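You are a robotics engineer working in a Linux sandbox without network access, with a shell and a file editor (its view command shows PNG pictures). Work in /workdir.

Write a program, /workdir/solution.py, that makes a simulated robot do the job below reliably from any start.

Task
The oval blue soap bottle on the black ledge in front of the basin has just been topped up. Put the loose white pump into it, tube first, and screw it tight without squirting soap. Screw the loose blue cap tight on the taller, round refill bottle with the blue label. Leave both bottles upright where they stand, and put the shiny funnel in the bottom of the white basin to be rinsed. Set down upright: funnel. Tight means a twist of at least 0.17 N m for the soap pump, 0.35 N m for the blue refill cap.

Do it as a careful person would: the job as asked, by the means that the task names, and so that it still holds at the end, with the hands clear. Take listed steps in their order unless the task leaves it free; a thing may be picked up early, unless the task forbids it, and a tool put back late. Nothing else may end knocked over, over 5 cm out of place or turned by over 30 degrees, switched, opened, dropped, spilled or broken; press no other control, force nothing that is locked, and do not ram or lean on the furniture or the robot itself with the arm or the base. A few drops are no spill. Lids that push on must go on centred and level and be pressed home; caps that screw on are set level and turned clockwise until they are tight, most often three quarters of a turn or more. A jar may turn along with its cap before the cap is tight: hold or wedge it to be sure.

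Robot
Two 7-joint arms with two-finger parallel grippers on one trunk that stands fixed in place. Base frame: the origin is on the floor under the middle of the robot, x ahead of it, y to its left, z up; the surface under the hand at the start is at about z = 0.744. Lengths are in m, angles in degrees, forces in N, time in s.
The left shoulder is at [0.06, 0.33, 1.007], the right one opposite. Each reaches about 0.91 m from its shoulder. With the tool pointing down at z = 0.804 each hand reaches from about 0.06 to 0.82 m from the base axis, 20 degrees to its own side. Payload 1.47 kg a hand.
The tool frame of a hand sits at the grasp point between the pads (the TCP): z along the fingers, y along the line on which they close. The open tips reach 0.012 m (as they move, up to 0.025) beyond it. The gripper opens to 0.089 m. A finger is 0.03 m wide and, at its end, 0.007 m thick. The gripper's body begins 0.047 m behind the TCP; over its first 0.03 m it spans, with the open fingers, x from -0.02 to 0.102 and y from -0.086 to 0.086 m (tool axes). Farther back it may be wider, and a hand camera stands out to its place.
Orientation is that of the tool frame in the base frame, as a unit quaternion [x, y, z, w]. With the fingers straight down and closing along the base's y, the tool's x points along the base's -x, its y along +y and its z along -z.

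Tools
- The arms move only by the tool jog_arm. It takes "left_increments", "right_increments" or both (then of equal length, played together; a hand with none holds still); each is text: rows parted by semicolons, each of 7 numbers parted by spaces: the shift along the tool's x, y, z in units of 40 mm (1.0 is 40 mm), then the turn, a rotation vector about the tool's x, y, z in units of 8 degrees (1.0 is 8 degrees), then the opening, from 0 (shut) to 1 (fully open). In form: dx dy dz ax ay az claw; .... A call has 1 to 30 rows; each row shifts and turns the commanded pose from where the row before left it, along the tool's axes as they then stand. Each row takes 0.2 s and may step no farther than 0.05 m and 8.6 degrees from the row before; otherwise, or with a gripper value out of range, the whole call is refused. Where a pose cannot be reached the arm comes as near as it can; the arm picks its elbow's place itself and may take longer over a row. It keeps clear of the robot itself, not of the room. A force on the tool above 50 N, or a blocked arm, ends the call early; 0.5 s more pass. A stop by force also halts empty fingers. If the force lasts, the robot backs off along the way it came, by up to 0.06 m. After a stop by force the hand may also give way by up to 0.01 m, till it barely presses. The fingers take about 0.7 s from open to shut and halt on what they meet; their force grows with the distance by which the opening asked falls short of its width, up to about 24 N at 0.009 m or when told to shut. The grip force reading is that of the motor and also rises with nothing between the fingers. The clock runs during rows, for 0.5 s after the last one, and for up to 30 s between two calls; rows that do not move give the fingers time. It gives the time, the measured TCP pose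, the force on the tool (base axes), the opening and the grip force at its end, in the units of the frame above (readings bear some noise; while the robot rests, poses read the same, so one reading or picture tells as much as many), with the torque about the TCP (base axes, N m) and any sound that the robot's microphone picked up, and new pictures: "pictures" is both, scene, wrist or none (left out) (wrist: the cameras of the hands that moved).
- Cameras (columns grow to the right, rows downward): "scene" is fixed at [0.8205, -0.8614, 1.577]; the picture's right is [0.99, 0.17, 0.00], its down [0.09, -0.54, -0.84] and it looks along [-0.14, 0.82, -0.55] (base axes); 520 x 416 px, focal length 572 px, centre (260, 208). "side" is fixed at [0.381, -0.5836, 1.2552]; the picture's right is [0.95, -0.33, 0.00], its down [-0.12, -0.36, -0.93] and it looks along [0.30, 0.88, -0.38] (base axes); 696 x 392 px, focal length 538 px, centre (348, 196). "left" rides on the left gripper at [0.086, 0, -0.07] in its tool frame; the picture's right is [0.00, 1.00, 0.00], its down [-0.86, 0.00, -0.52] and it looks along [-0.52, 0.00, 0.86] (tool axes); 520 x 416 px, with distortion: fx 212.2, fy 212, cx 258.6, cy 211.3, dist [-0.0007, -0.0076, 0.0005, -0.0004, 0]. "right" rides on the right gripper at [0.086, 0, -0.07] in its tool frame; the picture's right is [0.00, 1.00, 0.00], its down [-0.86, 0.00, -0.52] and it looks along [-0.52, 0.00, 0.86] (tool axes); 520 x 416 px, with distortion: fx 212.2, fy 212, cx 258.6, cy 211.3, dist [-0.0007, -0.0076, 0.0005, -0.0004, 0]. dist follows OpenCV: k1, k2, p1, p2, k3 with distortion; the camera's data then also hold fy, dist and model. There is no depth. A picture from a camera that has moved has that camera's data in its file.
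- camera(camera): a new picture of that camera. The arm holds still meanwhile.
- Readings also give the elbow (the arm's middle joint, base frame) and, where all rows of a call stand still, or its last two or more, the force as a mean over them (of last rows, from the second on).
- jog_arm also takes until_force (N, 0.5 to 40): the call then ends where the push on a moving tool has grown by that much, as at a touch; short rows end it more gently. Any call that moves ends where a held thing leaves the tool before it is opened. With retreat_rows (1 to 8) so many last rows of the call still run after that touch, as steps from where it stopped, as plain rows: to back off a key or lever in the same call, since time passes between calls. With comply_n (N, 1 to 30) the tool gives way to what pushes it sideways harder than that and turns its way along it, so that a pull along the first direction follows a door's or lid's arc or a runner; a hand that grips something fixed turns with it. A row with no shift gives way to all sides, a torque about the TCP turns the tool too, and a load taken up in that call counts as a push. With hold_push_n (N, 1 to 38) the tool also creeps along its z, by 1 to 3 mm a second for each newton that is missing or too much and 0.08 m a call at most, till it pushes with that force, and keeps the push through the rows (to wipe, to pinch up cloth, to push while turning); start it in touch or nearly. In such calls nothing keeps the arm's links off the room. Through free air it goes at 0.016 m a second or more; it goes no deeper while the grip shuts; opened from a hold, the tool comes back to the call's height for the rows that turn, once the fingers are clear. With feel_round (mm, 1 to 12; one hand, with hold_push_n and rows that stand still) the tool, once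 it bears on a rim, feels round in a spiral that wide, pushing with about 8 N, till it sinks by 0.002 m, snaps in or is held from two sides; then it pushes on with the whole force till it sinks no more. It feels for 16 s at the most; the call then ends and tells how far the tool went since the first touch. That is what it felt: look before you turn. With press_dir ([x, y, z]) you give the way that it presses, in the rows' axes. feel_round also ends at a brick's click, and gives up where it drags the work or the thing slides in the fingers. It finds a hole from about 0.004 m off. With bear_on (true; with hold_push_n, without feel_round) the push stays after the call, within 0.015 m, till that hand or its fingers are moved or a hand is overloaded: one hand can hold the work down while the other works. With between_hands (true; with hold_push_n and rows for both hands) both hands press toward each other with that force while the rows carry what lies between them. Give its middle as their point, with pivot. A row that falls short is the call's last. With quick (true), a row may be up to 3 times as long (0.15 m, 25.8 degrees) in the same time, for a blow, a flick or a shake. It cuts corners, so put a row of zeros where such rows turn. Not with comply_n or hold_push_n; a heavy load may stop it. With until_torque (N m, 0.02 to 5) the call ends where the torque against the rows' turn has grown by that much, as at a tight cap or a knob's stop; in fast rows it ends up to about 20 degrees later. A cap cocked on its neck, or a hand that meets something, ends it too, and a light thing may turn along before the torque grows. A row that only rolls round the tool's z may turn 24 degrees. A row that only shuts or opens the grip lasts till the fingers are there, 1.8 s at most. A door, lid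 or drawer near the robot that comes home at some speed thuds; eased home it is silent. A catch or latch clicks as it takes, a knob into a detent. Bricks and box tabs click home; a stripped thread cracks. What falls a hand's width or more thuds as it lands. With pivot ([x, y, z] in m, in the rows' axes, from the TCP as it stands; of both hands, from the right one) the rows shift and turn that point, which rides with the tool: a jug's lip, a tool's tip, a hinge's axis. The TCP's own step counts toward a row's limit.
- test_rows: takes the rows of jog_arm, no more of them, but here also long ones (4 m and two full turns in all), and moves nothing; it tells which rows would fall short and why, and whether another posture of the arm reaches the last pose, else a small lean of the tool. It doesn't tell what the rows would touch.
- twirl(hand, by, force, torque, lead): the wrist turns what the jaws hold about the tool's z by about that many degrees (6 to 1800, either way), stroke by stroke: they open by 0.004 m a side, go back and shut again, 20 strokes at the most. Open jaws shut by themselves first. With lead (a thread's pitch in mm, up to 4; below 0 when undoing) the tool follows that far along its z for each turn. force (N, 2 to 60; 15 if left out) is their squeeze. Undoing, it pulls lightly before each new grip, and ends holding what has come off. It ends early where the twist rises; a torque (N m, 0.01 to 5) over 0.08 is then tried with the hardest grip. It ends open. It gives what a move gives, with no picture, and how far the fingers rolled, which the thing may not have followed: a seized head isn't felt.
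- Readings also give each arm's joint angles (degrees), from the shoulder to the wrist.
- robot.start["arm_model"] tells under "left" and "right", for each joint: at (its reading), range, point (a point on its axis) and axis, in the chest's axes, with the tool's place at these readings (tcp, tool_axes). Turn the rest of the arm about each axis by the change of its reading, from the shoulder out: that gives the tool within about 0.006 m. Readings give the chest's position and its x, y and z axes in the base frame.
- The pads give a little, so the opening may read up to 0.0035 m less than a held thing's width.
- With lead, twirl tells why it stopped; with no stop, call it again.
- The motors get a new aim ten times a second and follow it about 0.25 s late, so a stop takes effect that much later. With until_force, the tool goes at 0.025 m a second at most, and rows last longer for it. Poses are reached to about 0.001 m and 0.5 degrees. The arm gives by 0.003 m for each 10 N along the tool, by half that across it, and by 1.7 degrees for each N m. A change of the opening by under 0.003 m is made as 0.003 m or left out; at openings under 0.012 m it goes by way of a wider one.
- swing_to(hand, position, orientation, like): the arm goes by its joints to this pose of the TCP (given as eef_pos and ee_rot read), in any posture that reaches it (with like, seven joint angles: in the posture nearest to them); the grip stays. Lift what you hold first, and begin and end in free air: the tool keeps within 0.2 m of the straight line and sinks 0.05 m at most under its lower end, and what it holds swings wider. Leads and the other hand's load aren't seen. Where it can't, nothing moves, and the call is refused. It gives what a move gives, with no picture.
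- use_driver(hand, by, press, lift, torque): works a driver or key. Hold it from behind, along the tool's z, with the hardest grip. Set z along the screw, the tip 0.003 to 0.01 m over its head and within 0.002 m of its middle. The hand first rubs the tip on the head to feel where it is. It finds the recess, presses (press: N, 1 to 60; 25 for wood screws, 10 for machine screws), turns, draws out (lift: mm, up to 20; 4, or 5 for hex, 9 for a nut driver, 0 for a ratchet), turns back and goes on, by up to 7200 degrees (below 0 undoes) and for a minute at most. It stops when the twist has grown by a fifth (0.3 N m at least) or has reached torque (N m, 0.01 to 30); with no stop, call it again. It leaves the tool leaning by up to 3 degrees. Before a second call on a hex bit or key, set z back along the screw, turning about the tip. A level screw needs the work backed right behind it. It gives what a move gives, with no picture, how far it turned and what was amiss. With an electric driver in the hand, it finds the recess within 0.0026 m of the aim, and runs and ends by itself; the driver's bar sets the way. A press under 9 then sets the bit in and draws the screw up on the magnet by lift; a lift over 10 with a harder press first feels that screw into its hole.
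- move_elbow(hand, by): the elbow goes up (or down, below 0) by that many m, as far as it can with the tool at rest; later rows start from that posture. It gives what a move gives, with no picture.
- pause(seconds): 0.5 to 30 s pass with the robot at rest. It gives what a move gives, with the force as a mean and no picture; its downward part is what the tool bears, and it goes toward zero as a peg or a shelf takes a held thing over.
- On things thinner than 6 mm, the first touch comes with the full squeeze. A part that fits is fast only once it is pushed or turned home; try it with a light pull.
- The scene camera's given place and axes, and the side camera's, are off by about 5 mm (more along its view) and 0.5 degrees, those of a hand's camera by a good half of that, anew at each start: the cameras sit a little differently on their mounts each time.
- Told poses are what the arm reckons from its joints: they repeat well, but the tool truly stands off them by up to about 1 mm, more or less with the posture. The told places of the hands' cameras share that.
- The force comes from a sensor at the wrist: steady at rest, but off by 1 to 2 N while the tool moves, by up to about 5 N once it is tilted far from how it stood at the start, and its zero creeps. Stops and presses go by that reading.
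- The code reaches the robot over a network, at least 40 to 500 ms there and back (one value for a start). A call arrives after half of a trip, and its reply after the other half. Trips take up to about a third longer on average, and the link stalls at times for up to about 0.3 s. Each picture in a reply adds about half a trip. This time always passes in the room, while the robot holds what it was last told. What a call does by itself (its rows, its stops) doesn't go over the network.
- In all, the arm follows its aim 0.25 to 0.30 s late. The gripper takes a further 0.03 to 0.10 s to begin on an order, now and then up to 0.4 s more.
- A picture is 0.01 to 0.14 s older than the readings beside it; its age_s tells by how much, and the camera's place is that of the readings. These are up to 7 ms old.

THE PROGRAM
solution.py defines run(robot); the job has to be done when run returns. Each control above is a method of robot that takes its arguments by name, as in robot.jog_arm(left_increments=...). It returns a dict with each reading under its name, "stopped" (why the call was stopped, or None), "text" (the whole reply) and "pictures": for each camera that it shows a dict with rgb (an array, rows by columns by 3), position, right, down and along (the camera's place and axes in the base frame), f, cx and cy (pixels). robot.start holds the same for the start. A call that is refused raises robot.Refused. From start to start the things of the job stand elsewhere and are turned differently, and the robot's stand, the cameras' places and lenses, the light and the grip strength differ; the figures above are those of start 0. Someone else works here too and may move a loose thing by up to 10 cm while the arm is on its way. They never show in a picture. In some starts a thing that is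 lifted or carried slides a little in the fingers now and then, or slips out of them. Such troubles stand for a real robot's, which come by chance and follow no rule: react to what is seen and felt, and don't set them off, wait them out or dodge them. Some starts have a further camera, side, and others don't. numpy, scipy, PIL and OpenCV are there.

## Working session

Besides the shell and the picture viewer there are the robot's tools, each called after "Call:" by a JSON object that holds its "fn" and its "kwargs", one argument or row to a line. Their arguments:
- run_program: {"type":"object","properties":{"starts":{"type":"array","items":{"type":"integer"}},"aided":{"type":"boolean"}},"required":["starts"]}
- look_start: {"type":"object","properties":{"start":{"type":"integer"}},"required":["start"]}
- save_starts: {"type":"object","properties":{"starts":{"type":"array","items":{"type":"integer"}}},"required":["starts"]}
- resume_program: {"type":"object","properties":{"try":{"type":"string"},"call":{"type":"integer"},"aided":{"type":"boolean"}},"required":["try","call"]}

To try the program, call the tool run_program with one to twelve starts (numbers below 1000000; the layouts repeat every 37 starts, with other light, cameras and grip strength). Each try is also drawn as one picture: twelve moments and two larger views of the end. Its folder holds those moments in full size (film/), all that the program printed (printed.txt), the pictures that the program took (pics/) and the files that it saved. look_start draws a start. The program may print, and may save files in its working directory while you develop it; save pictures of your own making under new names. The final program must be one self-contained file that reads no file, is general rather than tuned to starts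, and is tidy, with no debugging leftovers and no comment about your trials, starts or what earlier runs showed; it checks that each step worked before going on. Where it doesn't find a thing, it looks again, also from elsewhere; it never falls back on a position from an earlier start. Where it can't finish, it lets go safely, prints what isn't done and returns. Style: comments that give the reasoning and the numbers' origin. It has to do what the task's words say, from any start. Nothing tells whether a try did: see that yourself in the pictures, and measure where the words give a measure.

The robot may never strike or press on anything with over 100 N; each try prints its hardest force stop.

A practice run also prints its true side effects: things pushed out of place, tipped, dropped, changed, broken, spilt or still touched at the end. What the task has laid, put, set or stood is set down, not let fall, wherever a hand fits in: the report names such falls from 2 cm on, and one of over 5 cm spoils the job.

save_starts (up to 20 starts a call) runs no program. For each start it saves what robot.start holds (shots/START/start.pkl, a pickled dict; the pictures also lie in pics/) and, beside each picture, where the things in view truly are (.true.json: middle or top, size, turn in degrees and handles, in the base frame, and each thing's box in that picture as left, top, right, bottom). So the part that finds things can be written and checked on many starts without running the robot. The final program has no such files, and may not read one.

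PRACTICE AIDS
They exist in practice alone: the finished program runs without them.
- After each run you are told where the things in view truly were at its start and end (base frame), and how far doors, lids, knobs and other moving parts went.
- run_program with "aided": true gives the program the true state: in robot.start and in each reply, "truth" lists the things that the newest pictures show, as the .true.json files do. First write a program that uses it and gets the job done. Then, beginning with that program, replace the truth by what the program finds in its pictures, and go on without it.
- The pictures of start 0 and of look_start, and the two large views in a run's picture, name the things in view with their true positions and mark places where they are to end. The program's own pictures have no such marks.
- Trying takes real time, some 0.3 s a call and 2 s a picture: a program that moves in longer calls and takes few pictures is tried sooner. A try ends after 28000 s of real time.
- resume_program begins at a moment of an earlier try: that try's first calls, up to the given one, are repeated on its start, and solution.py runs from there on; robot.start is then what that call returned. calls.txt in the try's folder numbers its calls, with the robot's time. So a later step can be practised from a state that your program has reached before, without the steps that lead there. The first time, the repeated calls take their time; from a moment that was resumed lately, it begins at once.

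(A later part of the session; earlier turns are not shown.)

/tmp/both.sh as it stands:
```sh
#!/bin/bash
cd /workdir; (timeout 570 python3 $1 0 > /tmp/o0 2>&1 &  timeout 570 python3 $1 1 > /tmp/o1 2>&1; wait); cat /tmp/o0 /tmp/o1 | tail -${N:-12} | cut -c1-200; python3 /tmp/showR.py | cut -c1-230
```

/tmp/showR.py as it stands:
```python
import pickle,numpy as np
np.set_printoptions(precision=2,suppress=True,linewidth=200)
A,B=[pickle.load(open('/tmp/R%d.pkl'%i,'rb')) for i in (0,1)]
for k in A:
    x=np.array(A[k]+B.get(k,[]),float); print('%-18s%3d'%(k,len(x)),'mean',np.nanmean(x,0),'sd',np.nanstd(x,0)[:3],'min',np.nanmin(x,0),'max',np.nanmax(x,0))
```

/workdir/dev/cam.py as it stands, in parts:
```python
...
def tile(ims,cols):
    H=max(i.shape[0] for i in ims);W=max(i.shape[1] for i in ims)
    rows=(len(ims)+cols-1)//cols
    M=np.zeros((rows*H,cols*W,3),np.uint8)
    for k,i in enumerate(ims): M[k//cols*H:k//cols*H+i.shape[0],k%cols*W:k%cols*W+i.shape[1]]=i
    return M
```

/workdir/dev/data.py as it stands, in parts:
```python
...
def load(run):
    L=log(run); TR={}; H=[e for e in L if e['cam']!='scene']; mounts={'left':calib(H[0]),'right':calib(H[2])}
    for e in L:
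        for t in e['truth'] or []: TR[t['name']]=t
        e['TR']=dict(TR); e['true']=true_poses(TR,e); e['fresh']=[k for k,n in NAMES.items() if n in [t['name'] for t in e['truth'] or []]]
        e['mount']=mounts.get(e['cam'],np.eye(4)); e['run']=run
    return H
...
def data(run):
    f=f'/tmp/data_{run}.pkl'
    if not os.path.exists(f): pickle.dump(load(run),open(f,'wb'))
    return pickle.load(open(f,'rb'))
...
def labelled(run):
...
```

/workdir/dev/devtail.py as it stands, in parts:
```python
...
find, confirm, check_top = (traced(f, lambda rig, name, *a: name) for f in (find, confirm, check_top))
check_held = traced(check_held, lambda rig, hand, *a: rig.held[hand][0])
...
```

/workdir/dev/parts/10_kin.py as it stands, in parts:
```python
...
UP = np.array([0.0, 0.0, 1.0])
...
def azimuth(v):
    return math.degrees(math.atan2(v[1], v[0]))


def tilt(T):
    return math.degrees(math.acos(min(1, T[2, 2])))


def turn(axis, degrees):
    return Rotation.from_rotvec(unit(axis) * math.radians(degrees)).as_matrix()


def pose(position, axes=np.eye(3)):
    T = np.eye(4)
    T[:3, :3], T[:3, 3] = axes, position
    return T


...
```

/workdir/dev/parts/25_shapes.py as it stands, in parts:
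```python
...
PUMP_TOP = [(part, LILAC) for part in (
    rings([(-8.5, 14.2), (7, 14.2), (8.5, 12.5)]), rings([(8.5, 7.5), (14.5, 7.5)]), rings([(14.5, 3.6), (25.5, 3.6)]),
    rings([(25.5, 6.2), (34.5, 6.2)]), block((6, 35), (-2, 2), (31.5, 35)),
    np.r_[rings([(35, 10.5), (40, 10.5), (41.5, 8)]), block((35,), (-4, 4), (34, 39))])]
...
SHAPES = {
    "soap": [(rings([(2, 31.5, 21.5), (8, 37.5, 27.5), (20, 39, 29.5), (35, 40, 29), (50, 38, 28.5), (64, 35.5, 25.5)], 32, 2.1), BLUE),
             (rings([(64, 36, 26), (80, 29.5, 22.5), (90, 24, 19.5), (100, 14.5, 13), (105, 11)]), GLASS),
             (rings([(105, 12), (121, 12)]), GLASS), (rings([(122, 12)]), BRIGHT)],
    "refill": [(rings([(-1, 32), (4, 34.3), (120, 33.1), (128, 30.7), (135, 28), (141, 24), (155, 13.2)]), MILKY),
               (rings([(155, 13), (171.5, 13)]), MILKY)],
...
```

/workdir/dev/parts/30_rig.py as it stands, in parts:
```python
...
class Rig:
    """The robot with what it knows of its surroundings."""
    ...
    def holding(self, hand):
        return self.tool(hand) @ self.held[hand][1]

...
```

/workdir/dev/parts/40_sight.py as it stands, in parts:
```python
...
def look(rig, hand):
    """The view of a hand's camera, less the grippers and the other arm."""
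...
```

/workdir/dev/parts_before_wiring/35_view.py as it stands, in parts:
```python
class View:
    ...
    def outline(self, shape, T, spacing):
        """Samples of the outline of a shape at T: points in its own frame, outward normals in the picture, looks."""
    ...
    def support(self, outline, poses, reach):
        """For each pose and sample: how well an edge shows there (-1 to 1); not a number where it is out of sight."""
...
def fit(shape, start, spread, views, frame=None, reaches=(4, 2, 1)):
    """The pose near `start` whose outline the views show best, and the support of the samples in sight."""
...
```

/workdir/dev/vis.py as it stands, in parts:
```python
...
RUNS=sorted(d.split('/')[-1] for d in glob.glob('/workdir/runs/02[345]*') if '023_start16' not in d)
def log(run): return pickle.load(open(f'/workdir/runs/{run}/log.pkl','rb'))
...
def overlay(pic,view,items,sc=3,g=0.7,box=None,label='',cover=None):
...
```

```bash
cd /workdir && cat > dev/short.sh <<'E'
#!/bin/bash
# compact view of a run's prints
grep -v -E "swing_to|snap" "$@" | sed -E "s/ q \[[^]]*\]//; s/\{'until_torque': ([0-9.]+)\}/ut\1/; s/\{'until_force': ([0-9.]+)\}/uf\1/; s/\{'hold_push_n': ([0-9]+), 'feel_round': ([0-9]+)\}/feel\1,\2/; s/\[\"stopped in row.*//; s/stopped in row ([0-9]+) \([a-z ]*\): the (force|torque).*/STOP\1/; s/the commanded pose now.*//; s/jog_arm //; s/ +/ /g; s/, / /g" | cut -c1-${W:-150}
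E
W=330 dev/short.sh runs/026_start9/log.txt | head -150
```

```text
== survey cpu 0
 find_basin basin 0.69/876 0.69/876 [0.7625 0.2125]
#3 9.4 left [0.3489 0.2726 1.2275] F [0.1 0.3 0.0] M [-0.04 0.01 0.0] w 0.0499 0.0 
#4 13.6 left [0.7654 0.2155 1.0079] F [-0.1 0.4 -0.3] M [-0.04 -0.03 -0.05] w 0.0499 0.0 
#5 14.3 left [0.7661 0.2137 1.0099] F [0.2 0.7 -0.3] M [-0.05 -0.01 -0.07] w 0.0499 0.2 
 calibrate left 0.70/192 0.70/192 
#11 20.3 right [0.3574 -0.3038 1.1758] F [-0.1 0.0 0.2] M [0.0 -0.04 0.01] w 0.0499 0.1 
#12 26.2 right [0.709 0.1961 1.0034] F [0.0 -0.1 0.4] M [-0.02 0.06 0.07] w 0.0499 0.0 
#13 27.9 right [0.7068 0.1996 1.0018] F [-0.2 -0.2 0.6] M [-0.02 0.06 0.08] w 0.0499 0.1 
 calibrate right 0.67/195 0.67/195 
 find_basin basin 0.68/1642 0.68/1642 [0.7653 0.2197]
== close_soap cpu 2
#22 40.5 left [0.4062 0.2838 1.021] F [0.0 0.7 -0.1] M [-0.07 0.0 -0.06] w 0.0499 0.0 
#31 53.4 right [0.4045 0.0938 1.0205] F [-0.2 -0.4 0.5] M [0.04 0.01 0.08] w 0.0499 0.1 
 find soap 0.46/246 0.46/246 0.46/246 0.46/247 0.22/271 0.17/271 0.17/193 0.14/276 [0.5163 0.2067 0.744 ] az 81 tilt 0.0 ERR [ 0.3 -0.3 0. ] tilt 0 
 find refill 0.58/261 0.58/261 0.28/232 0.58/261 0.30/145 0.20/295 0.23/188 0.21/226 [ 0.5392 -0.0012 0.744 ] az -1 tilt 0.0 ERR [ 0.2 -1.2 0. ] tilt 0 
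 find funnel 0.69/146 0.34/163 0.34/163 0.32/122 0.34/163 0.28/120 0.34/163 0.27/126 [0.5059 0.404 0.744 ] az -1 tilt 0.0 ERR [1.4 0.4 0. ] tilt 0 
 find pump 0.69/187 0.69/187 0.24/233 0.30/222 0.28/178 0.28/160 0.17/251 0.23/206 [0.5234 0.119 0.7585] az 160 tilt 90.0 ERR [ 0.5 -1. 0.5] tilt 90 
 find cap 0.70/62 0.26/45 0.37/24 0.28/39 0.27/40 0.40/11 0.15/65 0.18/65 [0.5012 0.29 0.744 ] az -1 tilt 0.0 ERR [ 1.2 -0. 0. ] tilt 0 
== take right pump cpu 10
#33 62.1 right [0.4043 0.0939 1.0205] F [-0.2 -0.5 0.5] M [0.05 0.01 0.1] w 0.0367 0.0 
#36 66.0 right [0.5066 0.1123 0.8342] F [-0.2 -0.5 0.5] M [0.06 -0.03 0.02] w 0.0367 0.1 
 confirm pump 0.71/220 [0.5225 0.1183 0.7585] az 161 tilt 90.0 d [-0.9 -0.7 0. ] ERR [-0.3 -1.7 0.5] tilt 90 
#38 68.6 right uf5 [0.5138 0.1126 0.7916] F [-0.2 -0.2 0.5] M [0.04 -0.02 0.02] w 0.0367 0.1 
 confirm pump 0.72/248 [0.5224 0.1179 0.7585] az 161 tilt 90.0 d [-0.1 -0.4 0. ] ERR [-0.4 -2.1 0.5] tilt 90 
#40 70.2 right uf5 [0.518 0.1133 0.7745] F [-0.3 -0.3 0.6] M [0.04 -0.04 0.04] w 0.0367 0.2 
#41 71.2 right [0.518 0.1132 0.7746] F [-0.3 -0.3 0.6] M [0.04 -0.05 0.03] w 0.0285 27.5 
#42 76.2 right [0.5229 0.1105 0.9228] F [-0.3 -0.5 0.2] M [0.07 -0.03 0.03] w 0.0285 27.7 
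== thread_tube right cpu 11
#46 81.6 right [0.4993 0.2049 0.9967] F [-0.3 -0.8 0.3] M [-0.04 0.06 0.17] w 0.0285 28.0 
 check_held pump 0.55/230 [0.5165 0.2079 0.9898] az -76 tilt 0.2 d [ 1.1 0.1 -1.1] ERR [ 0.5 -0.1 0.3] tilt 0 
 confirm soap 0.49/30 [0.5177 0.208 0.744 ] az 81 tilt 0.0 d [1.3 1.3 0. ] ERR [1.7 1. 0. ] tilt 0 
#48 82.7 right [0.5022 0.1981 0.9898] F [-0.7 -0.5 0.5] M [-0.04 0.09 0.12] w 0.0285 27.7 
 check_held pump 0.56/226 [0.5195 0.2008 0.9828] az -75 tilt 0.1 d [ 0.1 -0.2 -0.1] ERR [ 0.5 -0.2 0.3] tilt 0 
 confirm soap 0.52/39 [0.518 0.2067 0.744 ] az 81 tilt 0.0 d [ 0.3 -1.3 0. ] ERR [ 2. -0.3 0. ] tilt 0 
#50 84.9 right uf3 [0.5021 0.1988 0.9653] F [-0.4 -0.6 0.6] M [-0.04 0.11 0.14] w 0.0285 28.2 
 check_held pump 0.56/217 [0.5185 0.2016 0.9586] az -73 tilt 1.0 d [-0.8 0.1 0.3] ERR [-0.5 -0.4 0.1] tilt 0 
 confirm soap 0.47/70 [0.5171 0.2065 0.744 ] az 81 tilt 0.0 d [-0.9 -0.2 0. ] ERR [ 1.1 -0.5 0. ] tilt 0 
#52 87.7 right uf3 [0.5004 0.2037 0.9275] F [-0.2 -0.5 0.5] M [-0.04 0.09 0.15] w 0.0285 27.7 
 check_held pump 0.53/191 [0.516 0.2063 0.9219] az -73 tilt 0.2 d [-0.9 -0.2 0.8] ERR [-1. -0.7 1.4] tilt 1 
 confirm soap 0.50/88 [0.5174 0.2069 0.744 ] az 81 tilt 0.0 d [0.3 0.3 0. ] ERR [ 1.4 -0.1 0. ] tilt 0 
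#54 90.3 right uf3 [0.5025 0.2034 0.8919] F [-0.6 -0.5 0.8] M [-0.05 0.11 0.14] w 0.0285 28.0 
== seat right pump cpu 11
 check_held pump 0.51/166 [0.518 0.206 0.8864] az -73 tilt 0.4 d [-0.1 0.1 0.1] ERR [-1.5 -0.4 1.9] tilt 2 
#56 91.7 right uf3 [0.5013 0.2049 0.8857] F [-0.3 -0.1 1.1] M [-0.07 0.17 0.08] w 0.0285 27.1 
 check_held pump 0.50/155 [0.5191 0.208 0.8783] az -72 tilt 0.7 d [ 2.3 0.4 -1.9] ERR [ 1.1 -0. -0.2] tilt 1 
#58 92.7 right uf3 [0.4998 0.2034 0.8864] F [-0.4 -0.5 0.6] M [-0.03 0.08 0.13] w 0.0285 28.4 
#59 94.7 right uf3 [0.5 0.2039 0.8814] F [-0.8 -0.5 1.4] M [-0.04 0.1 0.12] w 0.0285 27.9 STOP8
#60 112.0 right feel8,4 [0.5 0.207 0.8818] F [-0.4 -3.4 9.5] M [-0.14 0.03 0.1] w 0.0285 27.5 ['the right tool went since the first touch: [-0.0005 0.003 0.0008]']
 check_held pump 0.50/164 [0.5167 0.2101 0.8753] az -71 tilt 0.3 d [-1.1 -0.1 0.9] ERR [-0.4 0.1 0.8] tilt 1 
#62 112.9 right [0.4982 0.2076 0.882] F [-0.1 -1.9 4.6] M [-0.1 0.07 0.11] w 0.0285 27.9 
 check_held pump 0.49/164 [0.5152 0.2109 0.8754] az -71 tilt 0.1 d [0.4 0.1 0.1] ERR [ 0.7 -0.6 0.9] tilt 1 
#64 114.1 right uf3 [0.4996 0.2038 0.8836] F [0.0 -0.5 0.4] M [-0.06 0.08 0.14] w 0.0285 28.4 
 check_held pump 0.50/162 [0.5169 0.2072 0.8763] az -70 tilt 0.6 d [ 0.3 0.1 -0.7] ERR [ 0.4 -0.3 -0.2] tilt 1 
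#66 115.1 right uf3 [0.4998 0.2041 0.8865] F [-0.2 -0.5 0.5] M [-0.06 0.1 0.14] w 0.0285 27.8 
 check_held pump 0.51/158 [0.5169 0.2074 0.8797] az -71 tilt 0.2 d [-0.2 -0.1 0.3] ERR [ 0.8 -0.1 0.2] tilt 1 
#68 116.1 right uf3 [0.5008 0.2027 0.8865] F [0.0 -0.6 0.5] M [-0.06 0.1 0.16] w 0.0285 28.3 
#69 118.0 right uf3 [0.5006 0.2044 0.8812] F [0.0 -0.5 1.3] M [-0.04 0.11 0.16] w 0.0285 27.9 STOP7
#70 135.2 right feel8,4 [0.5006 0.204 0.8811] F [-0.2 1.9 7.7] M [0.01 0.08 0.12] w 0.0285 28.1 ['the right tool went since the first touch: [0.0001 -0.0003 0.0]']
 check_held pump 0.50/163 [0.5175 0.2072 0.875 ] az -71 tilt 1.4 d [-0.3 0.1 0.4] ERR [-0.1 0.2 0.5] tilt 2 
#72 136.2 right [0.5002 0.2022 0.881] F [0.2 0.7 3.6] M [0.01 0.05 0.13] w 0.0285 27.5 
 check_held pump 0.50/162 [0.5168 0.2057 0.8749] az -69 tilt 0.8 d [-0.3 0. 0.1] ERR [-0.3 0.2 0.4] tilt 1 
#74 137.4 right uf3 [0.5006 0.2031 0.8834] F [-0.4 -0.7 0.8] M [-0.05 0.12 0.16] w 0.0285 28.3 
 check_held pump 0.50/159 [0.5179 0.2066 0.8763] az -69 tilt 0.1 d [ 0.8 0. -0.8] ERR [ 0.3 -0.4 -0.2] tilt 1 
#76 138.4 right uf3 [0.5006 0.2035 0.8874] F [-0.2 -0.6 0.6] M [-0.05 0.11 0.17] w 0.0285 27.9 
 check_held pump 0.49/160 [0.5175 0.207 0.8808] az -69 tilt 0.2 d [-0.4 -0. 0.5] ERR [-0. 0. 0.3] tilt 1 
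#78 139.4 right uf3 [0.4993 0.2035 0.8857] F [-0.4 -0.8 0.6] M [-0.05 0.1 0.18] w 0.0285 28.6 
#79 141.2 right uf3 [0.5005 0.2036 0.8812] F [-0.2 -0.3 1.5] M [-0.06 0.12 0.14] w 0.0285 28.2 STOP6
#80 158.4 right feel8,6 [0.5002 0.2094 0.8822] F [-1.2 -3.6 9.3] M [-0.13 0.01 0.15] w 0.0285 27.6 ['the right tool went since the first touch: [-0.0005 0.0058 0.0012]']
 check_held pump 0.50/155 [0.5178 0.2128 0.8749] az -69 tilt 0.2 d [ 0.7 0. -0.8] ERR [ 0.3 -0.2 -0.6] tilt 1 
#82 159.4 right [0.4988 0.2089 0.8821] F [-0.4 -2.1 4.4] M [-0.09 0.11 0.15] w 0.0285 28.2 
 check_held pump 0.48/169 [0.5152 0.2123 0.8759] az -69 tilt 0.8 d [-1.1 -0.1 1.3] ERR [-0.3 0.3 0.4] tilt 1 
#84 160.6 right uf3 [0.5007 0.2045 0.8829] F [-0.2 -0.1 0.5] M [-0.05 0.09 0.09] w 0.0285 28.5 
 check_held pump 0.50/160 [0.5179 0.2078 0.876 ] az -70 tilt 1.0 d [ 0.8 -0. -0.8] ERR [ 0.9 0.4 -0.5] tilt 2 
#86 161.5 right uf3 [0.5002 0.2027 0.887] F [-0.1 -0.5 0.3] M [-0.04 0.07 0.15] w 0.0285 27.8 
 check_held pump 0.49/160 [0.5166 0.2062 0.881 ] az -69 tilt 0.4 d [-0.9 0.1 0.6] ERR [0.1 0.3 0.5] tilt 2 
#88 162.5 right uf3 [0.5012 0.2037 0.8852] F [-0.3 -0.6 0.7] M [-0.05 0.13 0.17] w 0.0285 28.4 
#89 164.3 right uf3 [0.5011 0.2039 0.881] F [-0.3 -0.6 1.2] M [-0.04 0.09 0.2] w 0.0285 28.0 STOP6
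#90 181.5 right feel8,8 [0.503 0.2102 0.8823] F [-1.4 -3.6 10.0] M [-0.1 0.05 0.17] w 0.0285 27.7 ['the right tool went since the first touch: [0.0014 0.0058 0.0013]']
 check_held pump 0.50/160 [0.5201 0.2135 0.8764] az -70 tilt 1.3 d [ 0.6 -0.1 -0. ] ERR [-0. 0.6 1. ] tilt 2 
#92 182.5 right [0.5015 0.21 0.8813] F [-1.2 -2.1 5.4] M [-0.06 0.09 0.14] w 0.0285 27.9 
!! #92 close_soap the pump does not go over the neck
== let_go cpu 13
#94 183.7 right uf3 [0.5014 0.2098 0.8812] F [-0.6 -1.6 2.3] M [-0.06 0.1 0.15] w 0.0285 28.0 STOP3
#95 184.7 right [0.5009 0.2112 0.8796] F [-0.4 -0.7 0.6] M [-0.05 0.08 0.17] w 0.0433 0.0 
#96 185.8 right [0.4422 0.1991 0.8835] F [-0.2 -0.7 0.8] M [-0.05 0.13 0.17] w 0.0433 0.1 
== close_soap cpu 13
== hold right pump cpu 13
#99 191.0 right [0.4537 0.2162 0.7915] F [0.0 -0.7 0.7] M [-0.02 0.11 0.17] w 0.0889 0.1 
 confirm soap 0.40/239 [0.5173 0.2081 0.744 ] az 81 tilt 0.0 d [-0. 1.2 0. ] ERR [1.3 0.1 0. ] tilt 0 
#101 194.6 right uf5 [0.512 0.2093 0.7832] F [-0.3 -0.6 0.5] M [-0.01 0.06 0.16] w 0.0889 0.1 
#102 196.2 right [0.5121 0.2093 0.7837] F [-0.3 -0.5 0.7] M [-0.01 0.13 0.14] w 0.0788 27.1 
== regrip left pump cpu 14
#103 197.2 left [0.3489 0.2729 1.2278] F [0.2 -0.2 0.3] M [0.04 0.02 0.01] w 0.0386 0.1 
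#104 200.6 left [0.5169 0.2094 0.9507] F [0.3 0.0 0.2] M [0.02 0.04 0.01] w 0.0386 0.1 
#105 201.4 left [0.5169 0.2081 0.9516] F [0.4 -0.1 0.2] M [0.03 0.04 0.0] w 0.0386 0.1 
 check_top pump 0.53/317 [0.5184 0.2128 0.8708] az -64 tilt 19.9 d [-0. -0.4 -4.3] ERR [ 0. -0.3 0.2] tilt 20 
#108 205.7 left uf3 [0.5187 0.2127 0.8896] F [0.4 0.0 0.3] M [0.0 0.05 0.01] w 0.0386 0.0 
#109 207.1 left [0.5185 0.2125 0.8899] F [-0.5 -0.6 0.9] M [0.01 0.05 0.01] w 0.0296 27.5 
== seat left pump cpu 15
 check_held pump 0.53/206 [0.519 0.213 0.8723] az -64 tilt 19.3 d [0.7 0.2 1.5] ERR [-0.1 0.2 0.2] tilt 18 
#112 208.7 left uf3 [0.5183 0.2029 0.8957] F [0.4 0.2 -0.1] M [-0.03 0.05 0.03] w 0.0293 27.3 
 check_held pump 0.57/256 [0.5172 0.2087 0.8783] az -65 tilt 1.6 d [-0.7 -0.4 -0.9] ERR [-0.3 -0.4 -0.1] tilt 1 
#115 210.0 left uf3 [0.5179 0.2024 0.8962] F [0.0 0.2 -0.1] M [-0.01 0.0 0.01] w 0.0293 27.4 
#116 213.1 left uf3 [0.5176 0.2028 0.8814] F [-0.2 -0.3 0.4] M [0.02 0.03 0.02] w 0.0293 27.7 STOP13
 check_held pump 0.60/241 [0.5166 0.2083 0.8647] az -65 tilt 0.3 d [-0.1 0.2 0.8] ERR [-1.4 -0.7 0.2] tilt 0 
== stroke left pump cpu 16
stroke 0 0 0.0
#119 214.6 left [0.5177 0.2028 0.8814] F [0.0 -0.3 0.0] M [0.05 -0.01 0.0] w 0.0378 0.1 
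#120 215.8 left [0.5177 0.2026 0.9412] F [0.1 -0.1 -0.1] M [0.03 0.02 0.01] w 0.0378 0.3 
== regrip left pump cpu 16
#121 217.1 left [0.5169 0.2077 0.9435] F [0.2 -0.3 0.2] M [0.05 0.02 0.01] w 0.0378 0.2 
#122 217.9 left [0.5169 0.2094 0.9434] F [0.0 -0.2 0.1] M [0.04 0.0 0.0] w 0.0378 0.1 
 check_top pump 0.46/338 [0.5171 0.2081 0.8645] az -66 tilt 0.0 d [ 0.4 -0.2 -0.1] ERR [-0.9 -0.9 0. ] tilt 0 
#125 222.1 left uf3 [0.5171 0.2071 0.8831] F [0.2 -0.1 0.2] M [0.03 0.02 0.01] w 0.0378 0.1 
#126 223.3 left [0.5172 0.2072 0.8833] F [0.7 0.1 0.3] M [0.04 0.01 0.0] w 0.0285 27.7 
== stroke left pump cpu 16
#127 229.9 left ut0.12 [0.5151 0.2084 0.883] F [0.9 -0.3 -1.0] M [0.04 0.0 0.02] w 0.0285 27.8 
#128 236.5 left ut0.12 [0.5176 0.2091 0.8826] F [0.3 0.8 0.0] M [0.14 -0.01 0.02] w 0.0285 27.9 
#129 239.9 left ut0.12 [0.5175 0.2083 0.8819] F [0.2 1.7 0.1] M [0.34 -0.01 0.0] w 0.0285 27.9 
stroke 290.0488967337733 290.0488967337733 0.0
#130 241.7 left [0.518 0.2078 0.8816] F [0.4 -0.3 0.2] M [0.05 0.05 0.01] w 0.0382 0.0 
#131 242.8 left [0.518 0.208 0.9424] F [0.1 -0.3 0.0] M [0.06 0.01 0.0] w 0.0382 0.0 
== regrip left pump cpu 16
#132 248.8 left [0.5172 0.2085 0.9419] F [0.2 -0.3 0.1] M [0.06 0.03 0.01] w 0.0386 0.1 
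#133 249.7 left [0.5173 0.2083 0.942] F [0.1 -0.3 0.1] M [0.06 0.01 0.01] w 0.0382 0.0 
 check_top pump 0.45/346 [0.5165 0.2084 0.8622] az -87 tilt 0.0 d [-0.2 0.3 -0.9] ERR [-0.5 0.4 -0.3] tilt 0 
#136 253.6 left [0.5161 0.2082 0.9408] F [0.1 -0.2 0.0] M [0.05 0.01 0.01] w 0.0386 0.0 
#137 254.4 left [0.516 0.2083 0.9407] F [0.1 -0.3 0.0] M [0.05 0.01 0.01] w 0.0386 0.1 
 check_top pump 0.49/354 [0.5169 0.2083 0.8622] az 6 tilt 0.0 d [ 0.4 -0.1 -0. ] ERR [-0.1 0.3 -0.3] tilt 0 
#140 257.9 left [0.5173 0.2088 0.9409] F [0.0 -0.1 -0.1] M [0.02 0.0 0.01] w 0.0382 0.1 
#141 258.7 left [0.5164 0.2076 0.9407] F [0.2 -0.1 0.0] M [0.02 0.02 0.01] w 0.0382 0.1 
 check_top pump 0.46/346 [0.5171 0.2085 0.8621] az 162 tilt 0.0 d [ 0.2 0.2 -0.1] ERR [ 0.1 -0.5 -0.4] tilt 0 
#146 266.2 left [0.5169 0.2075 0.9415] F [0.0 0.0 -0.1] M [0.01 -0.01 0.01] w 0.0386 0.1 
 check_top pump 0.49/349 [0.5176 0.2082 0.862 ] az 5 tilt 0.0 d [ 0.4 -0.3 -0.1] ERR [-0.4 -0.8 -0.5] tilt 0 
!! #148 close_soap the pump could not be gripped on its bottle
== let_go cpu 19
#150 268.0 right [0.5123 0.2092 0.7838] F [-0.4 -0.7 0.7] M [-0.01 0.11 0.2] w 0.0889 0.0 
#151 269.0 right [0.4536 0.2179 0.7905] F [-0.2 -0.8 0.7] M [-0.02 0.11 0.2] w 0.0889 0.1 
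== close_soap cpu 19
#152 270.6 left [0.5163 0.2077 0.9602] F [0.0 -0.2 0.1] M [0.05 0.0 0.0] w 0.0386 0.1 
== hold right pump cpu 20
#155 277.5 right [0.4528 0.2184 0.7916] F [-0.1 -0.7 0.8] M [-0.01 0.11 0.19] w 0.0889 0.0 
#156 278.3 right [0.4528 0.218 0.7903] F [-0.2 -0.9 0.8] M [0.0 0.12 0.21] w 0.0889 0.2 
 confirm soap 0.41/212 [0.5191 0.2086 0.744 ] az 81 tilt 0.0 d [2.4 0.2 0. ] ERR [ 1.1 -0.4 0. ] tilt 0 
#158 281.8 right uf5 [0.5141 0.2093 0.7839] F [-0.4 -0.7 0.7] M [-0.02 0.11 0.19] w 0.0889 0.0 
#159 283.4 right [0.5137 0.2095 0.784] F [-0.4 -0.7 0.8] M [-0.05 0.06 0.19] w 0.0788 27.3 
== regrip left pump cpu 20
#162 287.1 left [0.5191 0.2092 0.941] F [0.0 -0.2 -0.1] M [0.03 0.0 0.01] w 0.0386 0.1 
 check_top pump 0.45/347 [0.517 0.209 0.8624] az 169 tilt 0.0 d [-0.5 0.8 0.4] ERR [-1. 0. -0.1] tilt 0 
```

```bash
cd /workdir && cat > dev/live.py <<'E'
# helpers for logs of runs that used real sight
exec(open('/workdir/dev/vis.py').read())
class Replay:
    class Refused(Exception): pass
    def __init__(s,run): s.start=pickle.load(open('/workdir/shots/%d/start.pkl'%(int(run.split('start')[1].split('_')[0])%37%20),'rb'))
_L={}
def entries(run):
    if run not in _L: _L.clear(); _L[run]={e['n']:e for e in log(run)}
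    return _L[run]
def rig_at(run,n):
    e=entries(run)[n]; r=Rig(Replay(run)); r.reading=e['read']; r.room=e['room']; r.mount=e['mounts']; r.things=dict(e['things']); r.held=dict(e['held']); r.claw=dict(e['claw']); r.picture=lambda c:e['pic']; return r
def look_at(run,n): return look(rig_at(run,n),entries(run)[n]['cam'])
def next_things(run,n):
    L=entries(run); k=[m for m in L if m>n]; return L[min(k)] if k else L[n]
E
cat > /tmp/t23.py <<'E'
exec(open('dev/live.py').read())
run='026_start9'; ims=[]
for n in (134,138,142):
    P=next_things(run,n+1)['things']['pump']
    for k in (n,n+1): ims.append(overlay(entries(run)[k]['pic'],look_at(run,k),[(PUMP_TOP,P)],sc=3,box=65,label='#%d %.0f'%(k,azimuth(P[:3,0]))))
cv2.imwrite('/tmp/m.png',cam.tile(ims[::2]+ims[1::2],3))
E
python3 /tmp/t23.py 2>&1 | tail -5 | cut -c1-200
```

```text
(no output)
```

View /tmp/m.png

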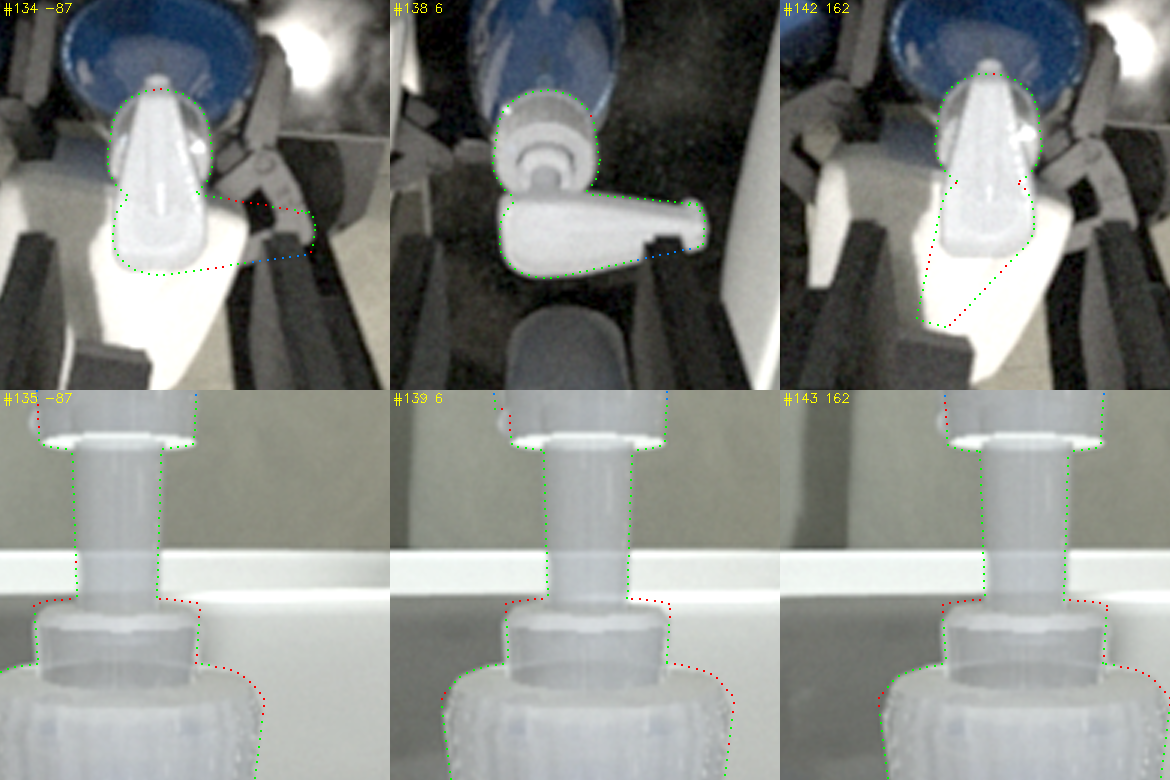

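```bash
cd /workdir && cat > /tmp/t24.py <<'E'
exec(open('dev/data.py').read())
import collections
R=collections.defaultdict(list); rng=np.random.default_rng(0)
ROUND=PUMP_TOP[:4]
def dirs(view,T,reach):
    out=[]
    for a in range(0,360,5):
        P=T@pose([0,0,0],turn(UP,a)); e=view.support(view.outline(PUMP_TOP,P,2),P[None],reach)[0]; out.append(e[np.isfinite(e)])
    return out
for run in RUNS[int(sys.argv[1])::2]:
    D=labelled(run)
    for i,e in enumerate(D):
        if e['lab']=='soap_l' and D[i+1]['cam']=='right':
            r=rig_at(e,D); T=e['true']['pump']; views=[look_at(e,D),look_at(D[i+1],D)]
            if tilt(T)<3 and 'pump' in e['things'] and e['things']['pump'][:3,0]@T[:3,0]>0.9: T=pose(T[:3,3],turn(UP,azimuth(e['things']['pump'][:3,0])))
            S=pose(T[:3,3]+rng.normal(size=3)*[.0015,.0015,.002],turn(UP,azimuth(T[:3,0])))
            F,ed=fit(ROUND,S,(2,2,4,4,4,0),views,reaches=(8,4,2,1))
            R['round'].append([*((F-T)[:3,3]*1000),tilt(F)-tilt(T),ed.mean()])
            if tilt(F)<8: F=fit(ROUND,pose(F[:3,3],S[:3,:3]),(1,1,0,0,0,0),views[:1],reaches=(2,1))[0]
            R['round2'].append([*((F-T)[:3,3]*1000),tilt(F)-tilt(T),ed.mean()])
            for reach in (1,2):
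                E=dirs(views[0],F,reach)
                for c in (.3,.4,.5,.6):
                    s=np.array([np.sum(x-c) for x in E]); a=(np.arange(0,360,5)+180)%360-180; near=np.abs(a)<=15; side=(np.abs(a)>25)&(np.abs(a)<155)
                    R['r%d c%.1f'%(reach,c)].append([a[near][s[near].argmax()],s[near].max()-s[~near].max(),s[near].max()-s[side].max(),s[near].max()-s[side].min()])
pickle.dump(dict(R),open('/tmp/R%s.pkl'%sys.argv[1],'wb'))
E
/tmp/both.sh /tmp/t24.py
cat > /tmp/t25.py <<'E'
exec(open('dev/data.py').read())
import collections
R=collections.defaultdict(list); rng=np.random.default_rng(0)
for run in RUNS[int(sys.argv[1])::2]:
    D=labelled(run); k=0
    for i,e in enumerate(D):
        if e['lab'].startswith(('pump9','pump8','pump1')):
            r=rig_at(e,D); T=e['true']['pump']; S=e['true']['soap']; views=[look(r,'right')]; check_held(r,'right',views)
            dp=(r.holding('right')-T)[:2,3]*1000
            try: confirm(r,'soap',views)
            except Unfinished: continue
            ds=(r.things['soap']-S)[:2,3]*1000
            if np.any(ds): R['z%d'%(round(T[2,3]*100/3)*3)].append([*(ds-dp),*ds,*dp])
pickle.dump(dict(R),open('/tmp/R%s.pkl'%sys.argv[1],'wb'))
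E
sed -i 's/\[:3\],/[:6],/' /tmp/showR.py; /tmp/both.sh /tmp/t25.py
```

```text
round              68 mean [ 0.21  0.07 -0.23  1.89  0.49] sd [0.54 0.48 0.65] min [-1.27 -0.91 -2.09  0.13  0.4 ] max [ 2.09  1.28  1.29 10.81  0.57]
round2             68 mean [-0.28 -0.35 -0.23  0.28  0.49] sd [0.6  0.66 0.65] min [-1.33 -2.   -2.09  0.    0.4 ] max [ 1.23  0.81  1.29 10.81  0.57]
r1 c0.3            68 mean [-5.59 10.96 12.8  24.29] sd [4.33 5.17 5.93] min [-15.     0.64   0.64  12.19] max [10.   18.86 21.12 34.6 ]
r1 c0.4            68 mean [-5.29 10.79 12.58 25.72] sd [4.36 4.51 4.99] min [-15.     0.71   2.39  14.47] max [10.   18.12 19.72 35.8 ]
r1 c0.5            68 mean [-5.37 10.36 12.08 27.36] sd [3.96 3.86 4.21] min [-15.     0.82   2.59  16.97] max [10.   16.89 18.44 37.  ]
r1 c0.6            68 mean [-5.29  9.73 11.45 29.15] sd [3.92 3.26 3.51] min [-15.     0.63   2.79  19.59] max [10.   15.19 17.5  38.2 ]
r2 c0.3            68 mean [-5.81 10.81 13.45 25.87] sd [4.67 6.16 7.59] min [-15.    -2.91  -2.91  12.01] max [10.   18.99 24.   37.18]
r2 c0.4            68 mean [-5.37 10.88 13.57 27.21] sd [4.23 5.43 6.71] min [-15.     0.09   0.09  13.57] max [10.   17.87 22.7  38.01]
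r2 c0.5            68 mean [-5.15 10.64 13.37 28.78] sd [4.02 4.7  5.86] min [-15.     0.35   3.06  16.16] max [10.   17.05 21.4  39.09]
r2 c0.6            68 mean [-5.15 10.16 12.91 30.47] sd [4.02 3.94 5.11] min [-15.     0.55   3.45  18.76] max [10.   15.35 20.26 40.29]
z99                41 mean [ 0.74  0.09  0.45 -0.31 -0.29 -0.4 ] sd [0.78 0.47 0.84 0.53 0.73 0.59] min [-1.21 -1.05 -1.39 -1.73 -2.01 -1.62] max [2.1  1.08 1.67 0.85 1.26 1.27]
z96                22 mean [ 1.35 -0.01  0.44 -0.25 -0.92 -0.23] sd [0.82 0.46 0.78 0.49 0.61 0.47] min [-0.44 -0.97 -1.07 -1.23 -2.22 -1.29] max [2.97 1.   1.53 0.85 0.2  0.56]
z93                22 mean [ 1.75  0.16  0.65 -0.2  -1.1  -0.36] sd [0.59 0.42 0.66 0.31 0.67 0.54] min [ 0.46 -0.6  -0.73 -0.85 -2.16 -1.59] max [3.02 1.07 1.34 0.41 0.12 0.48]
z87                16 mean [ 0.36  0.47 -0.01  0.21 -0.37 -0.26] sd [1.36 1.6  1.61 1.59 1.1  0.42] min [-3.99 -0.79 -5.49 -1.19 -3.45 -1.07] max [2.16 6.46 1.44 6.04 1.25 0.36]
```

```bash
cd /workdir && python3 - <<'E'
s=open('/tmp/t25.py').read()
s=s.replace("for run in RUNS","""P0=SHAPES['pump']; S0=SHAPES['soap']
VAR={'a':([(p*(1.02,1.02,1),l) for p,l in P0],[(p*(1,1,1.004),l) for p,l in S0]),'b':([(p*(1,1,1.012),l) for p,l in P0],[(p*(1.02,1.02,1),l) for p,l in S0]),'c':([(p*1.01,l) for p,l in P0],[(p*(.98,.98,1),l) for p,l in S0])}
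for run in RUNS""").replace("    D=labelled(run); k=0\n    for i,e in enumerate(D):\n","  D=labelled(run)\n  for key in VAR:\n    SHAPES['pump'],SHAPES['soap']=VAR[key]\n    for i,e in enumerate(D):\n")
s=s.replace("R['z%d'%(round(T[2,3]*100/3)*3)].append([*(ds-dp),*ds,*dp])","R[key+' z%d'%(round(T[2,3]*100/3)*3)].append([*(ds-dp),*ds,*dp])").replace("('pump9','pump8','pump1')","('pump9','pump8')")
open('/tmp/t26.py','w').write(s)
E
/tmp/both.sh /tmp/t26.py | cut -c1-110
```

```text
a z99              22 mean [-0.44 -0.09  0.28 -0.48  0.72 -0.39] sd [0.76 0.38 0.79 0.53 0.68 0.54] min [-1.68
a z96              22 mean [ 0.19 -0.24  0.27 -0.32  0.07 -0.08] sd [0.87 0.39 0.78 0.46 0.6  0.46] min [-1.82
a z93              22 mean [ 0.74 -0.03  0.39 -0.24 -0.35 -0.21] sd [0.76 0.41 0.69 0.34 0.71 0.5 ] min [-0.85
a z87              14 mean [-0.51 -0.22  0.15 -0.28  0.66 -0.06] sd [0.68 0.45 0.71 0.39 0.91 0.38] min [-1.78
b z99              22 mean [ 0.07  0.11  0.29 -0.39  0.22 -0.5 ] sd [0.79 0.4  0.83 0.48 0.71 0.52] min [-1.3 
b z96              22 mean [ 1.09  0.14  0.5  -0.07 -0.59 -0.2 ] sd [0.84 0.48 0.77 0.48 0.65 0.47] min [-0.85
b z93              22 mean [ 1.54  0.18  0.79 -0.11 -0.75 -0.29] sd [0.59 0.47 0.71 0.37 0.69 0.55] min [ 0.21
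b z87              17 mean [-0.14 -0.84 -0.22 -1.01 -0.08 -0.17] sd [2.55 2.48 3.   2.67 1.04 0.54] min [-10.0
c z99              21 mean [ 0.02  0.    0.62 -0.39  0.6  -0.39] sd [0.78 0.34 0.87 0.53 0.7  0.55] min [-1.62
c z96              22 mean [ 0.61 -0.21  0.43 -0.33 -0.18 -0.12] sd [0.74 0.44 0.77 0.48 0.61 0.48] min [-1.25
c z93              22 mean [ 0.89  0.03  0.49 -0.21 -0.4  -0.24] sd [0.64 0.47 0.69 0.38 0.72 0.52] min [-0.5 
c z87              14 mean [-0.63 -0.01  0.23 -0.22  0.86 -0.21] sd [0.55 0.38 0.53 0.34 0.49 0.42] min [-1.9 
```

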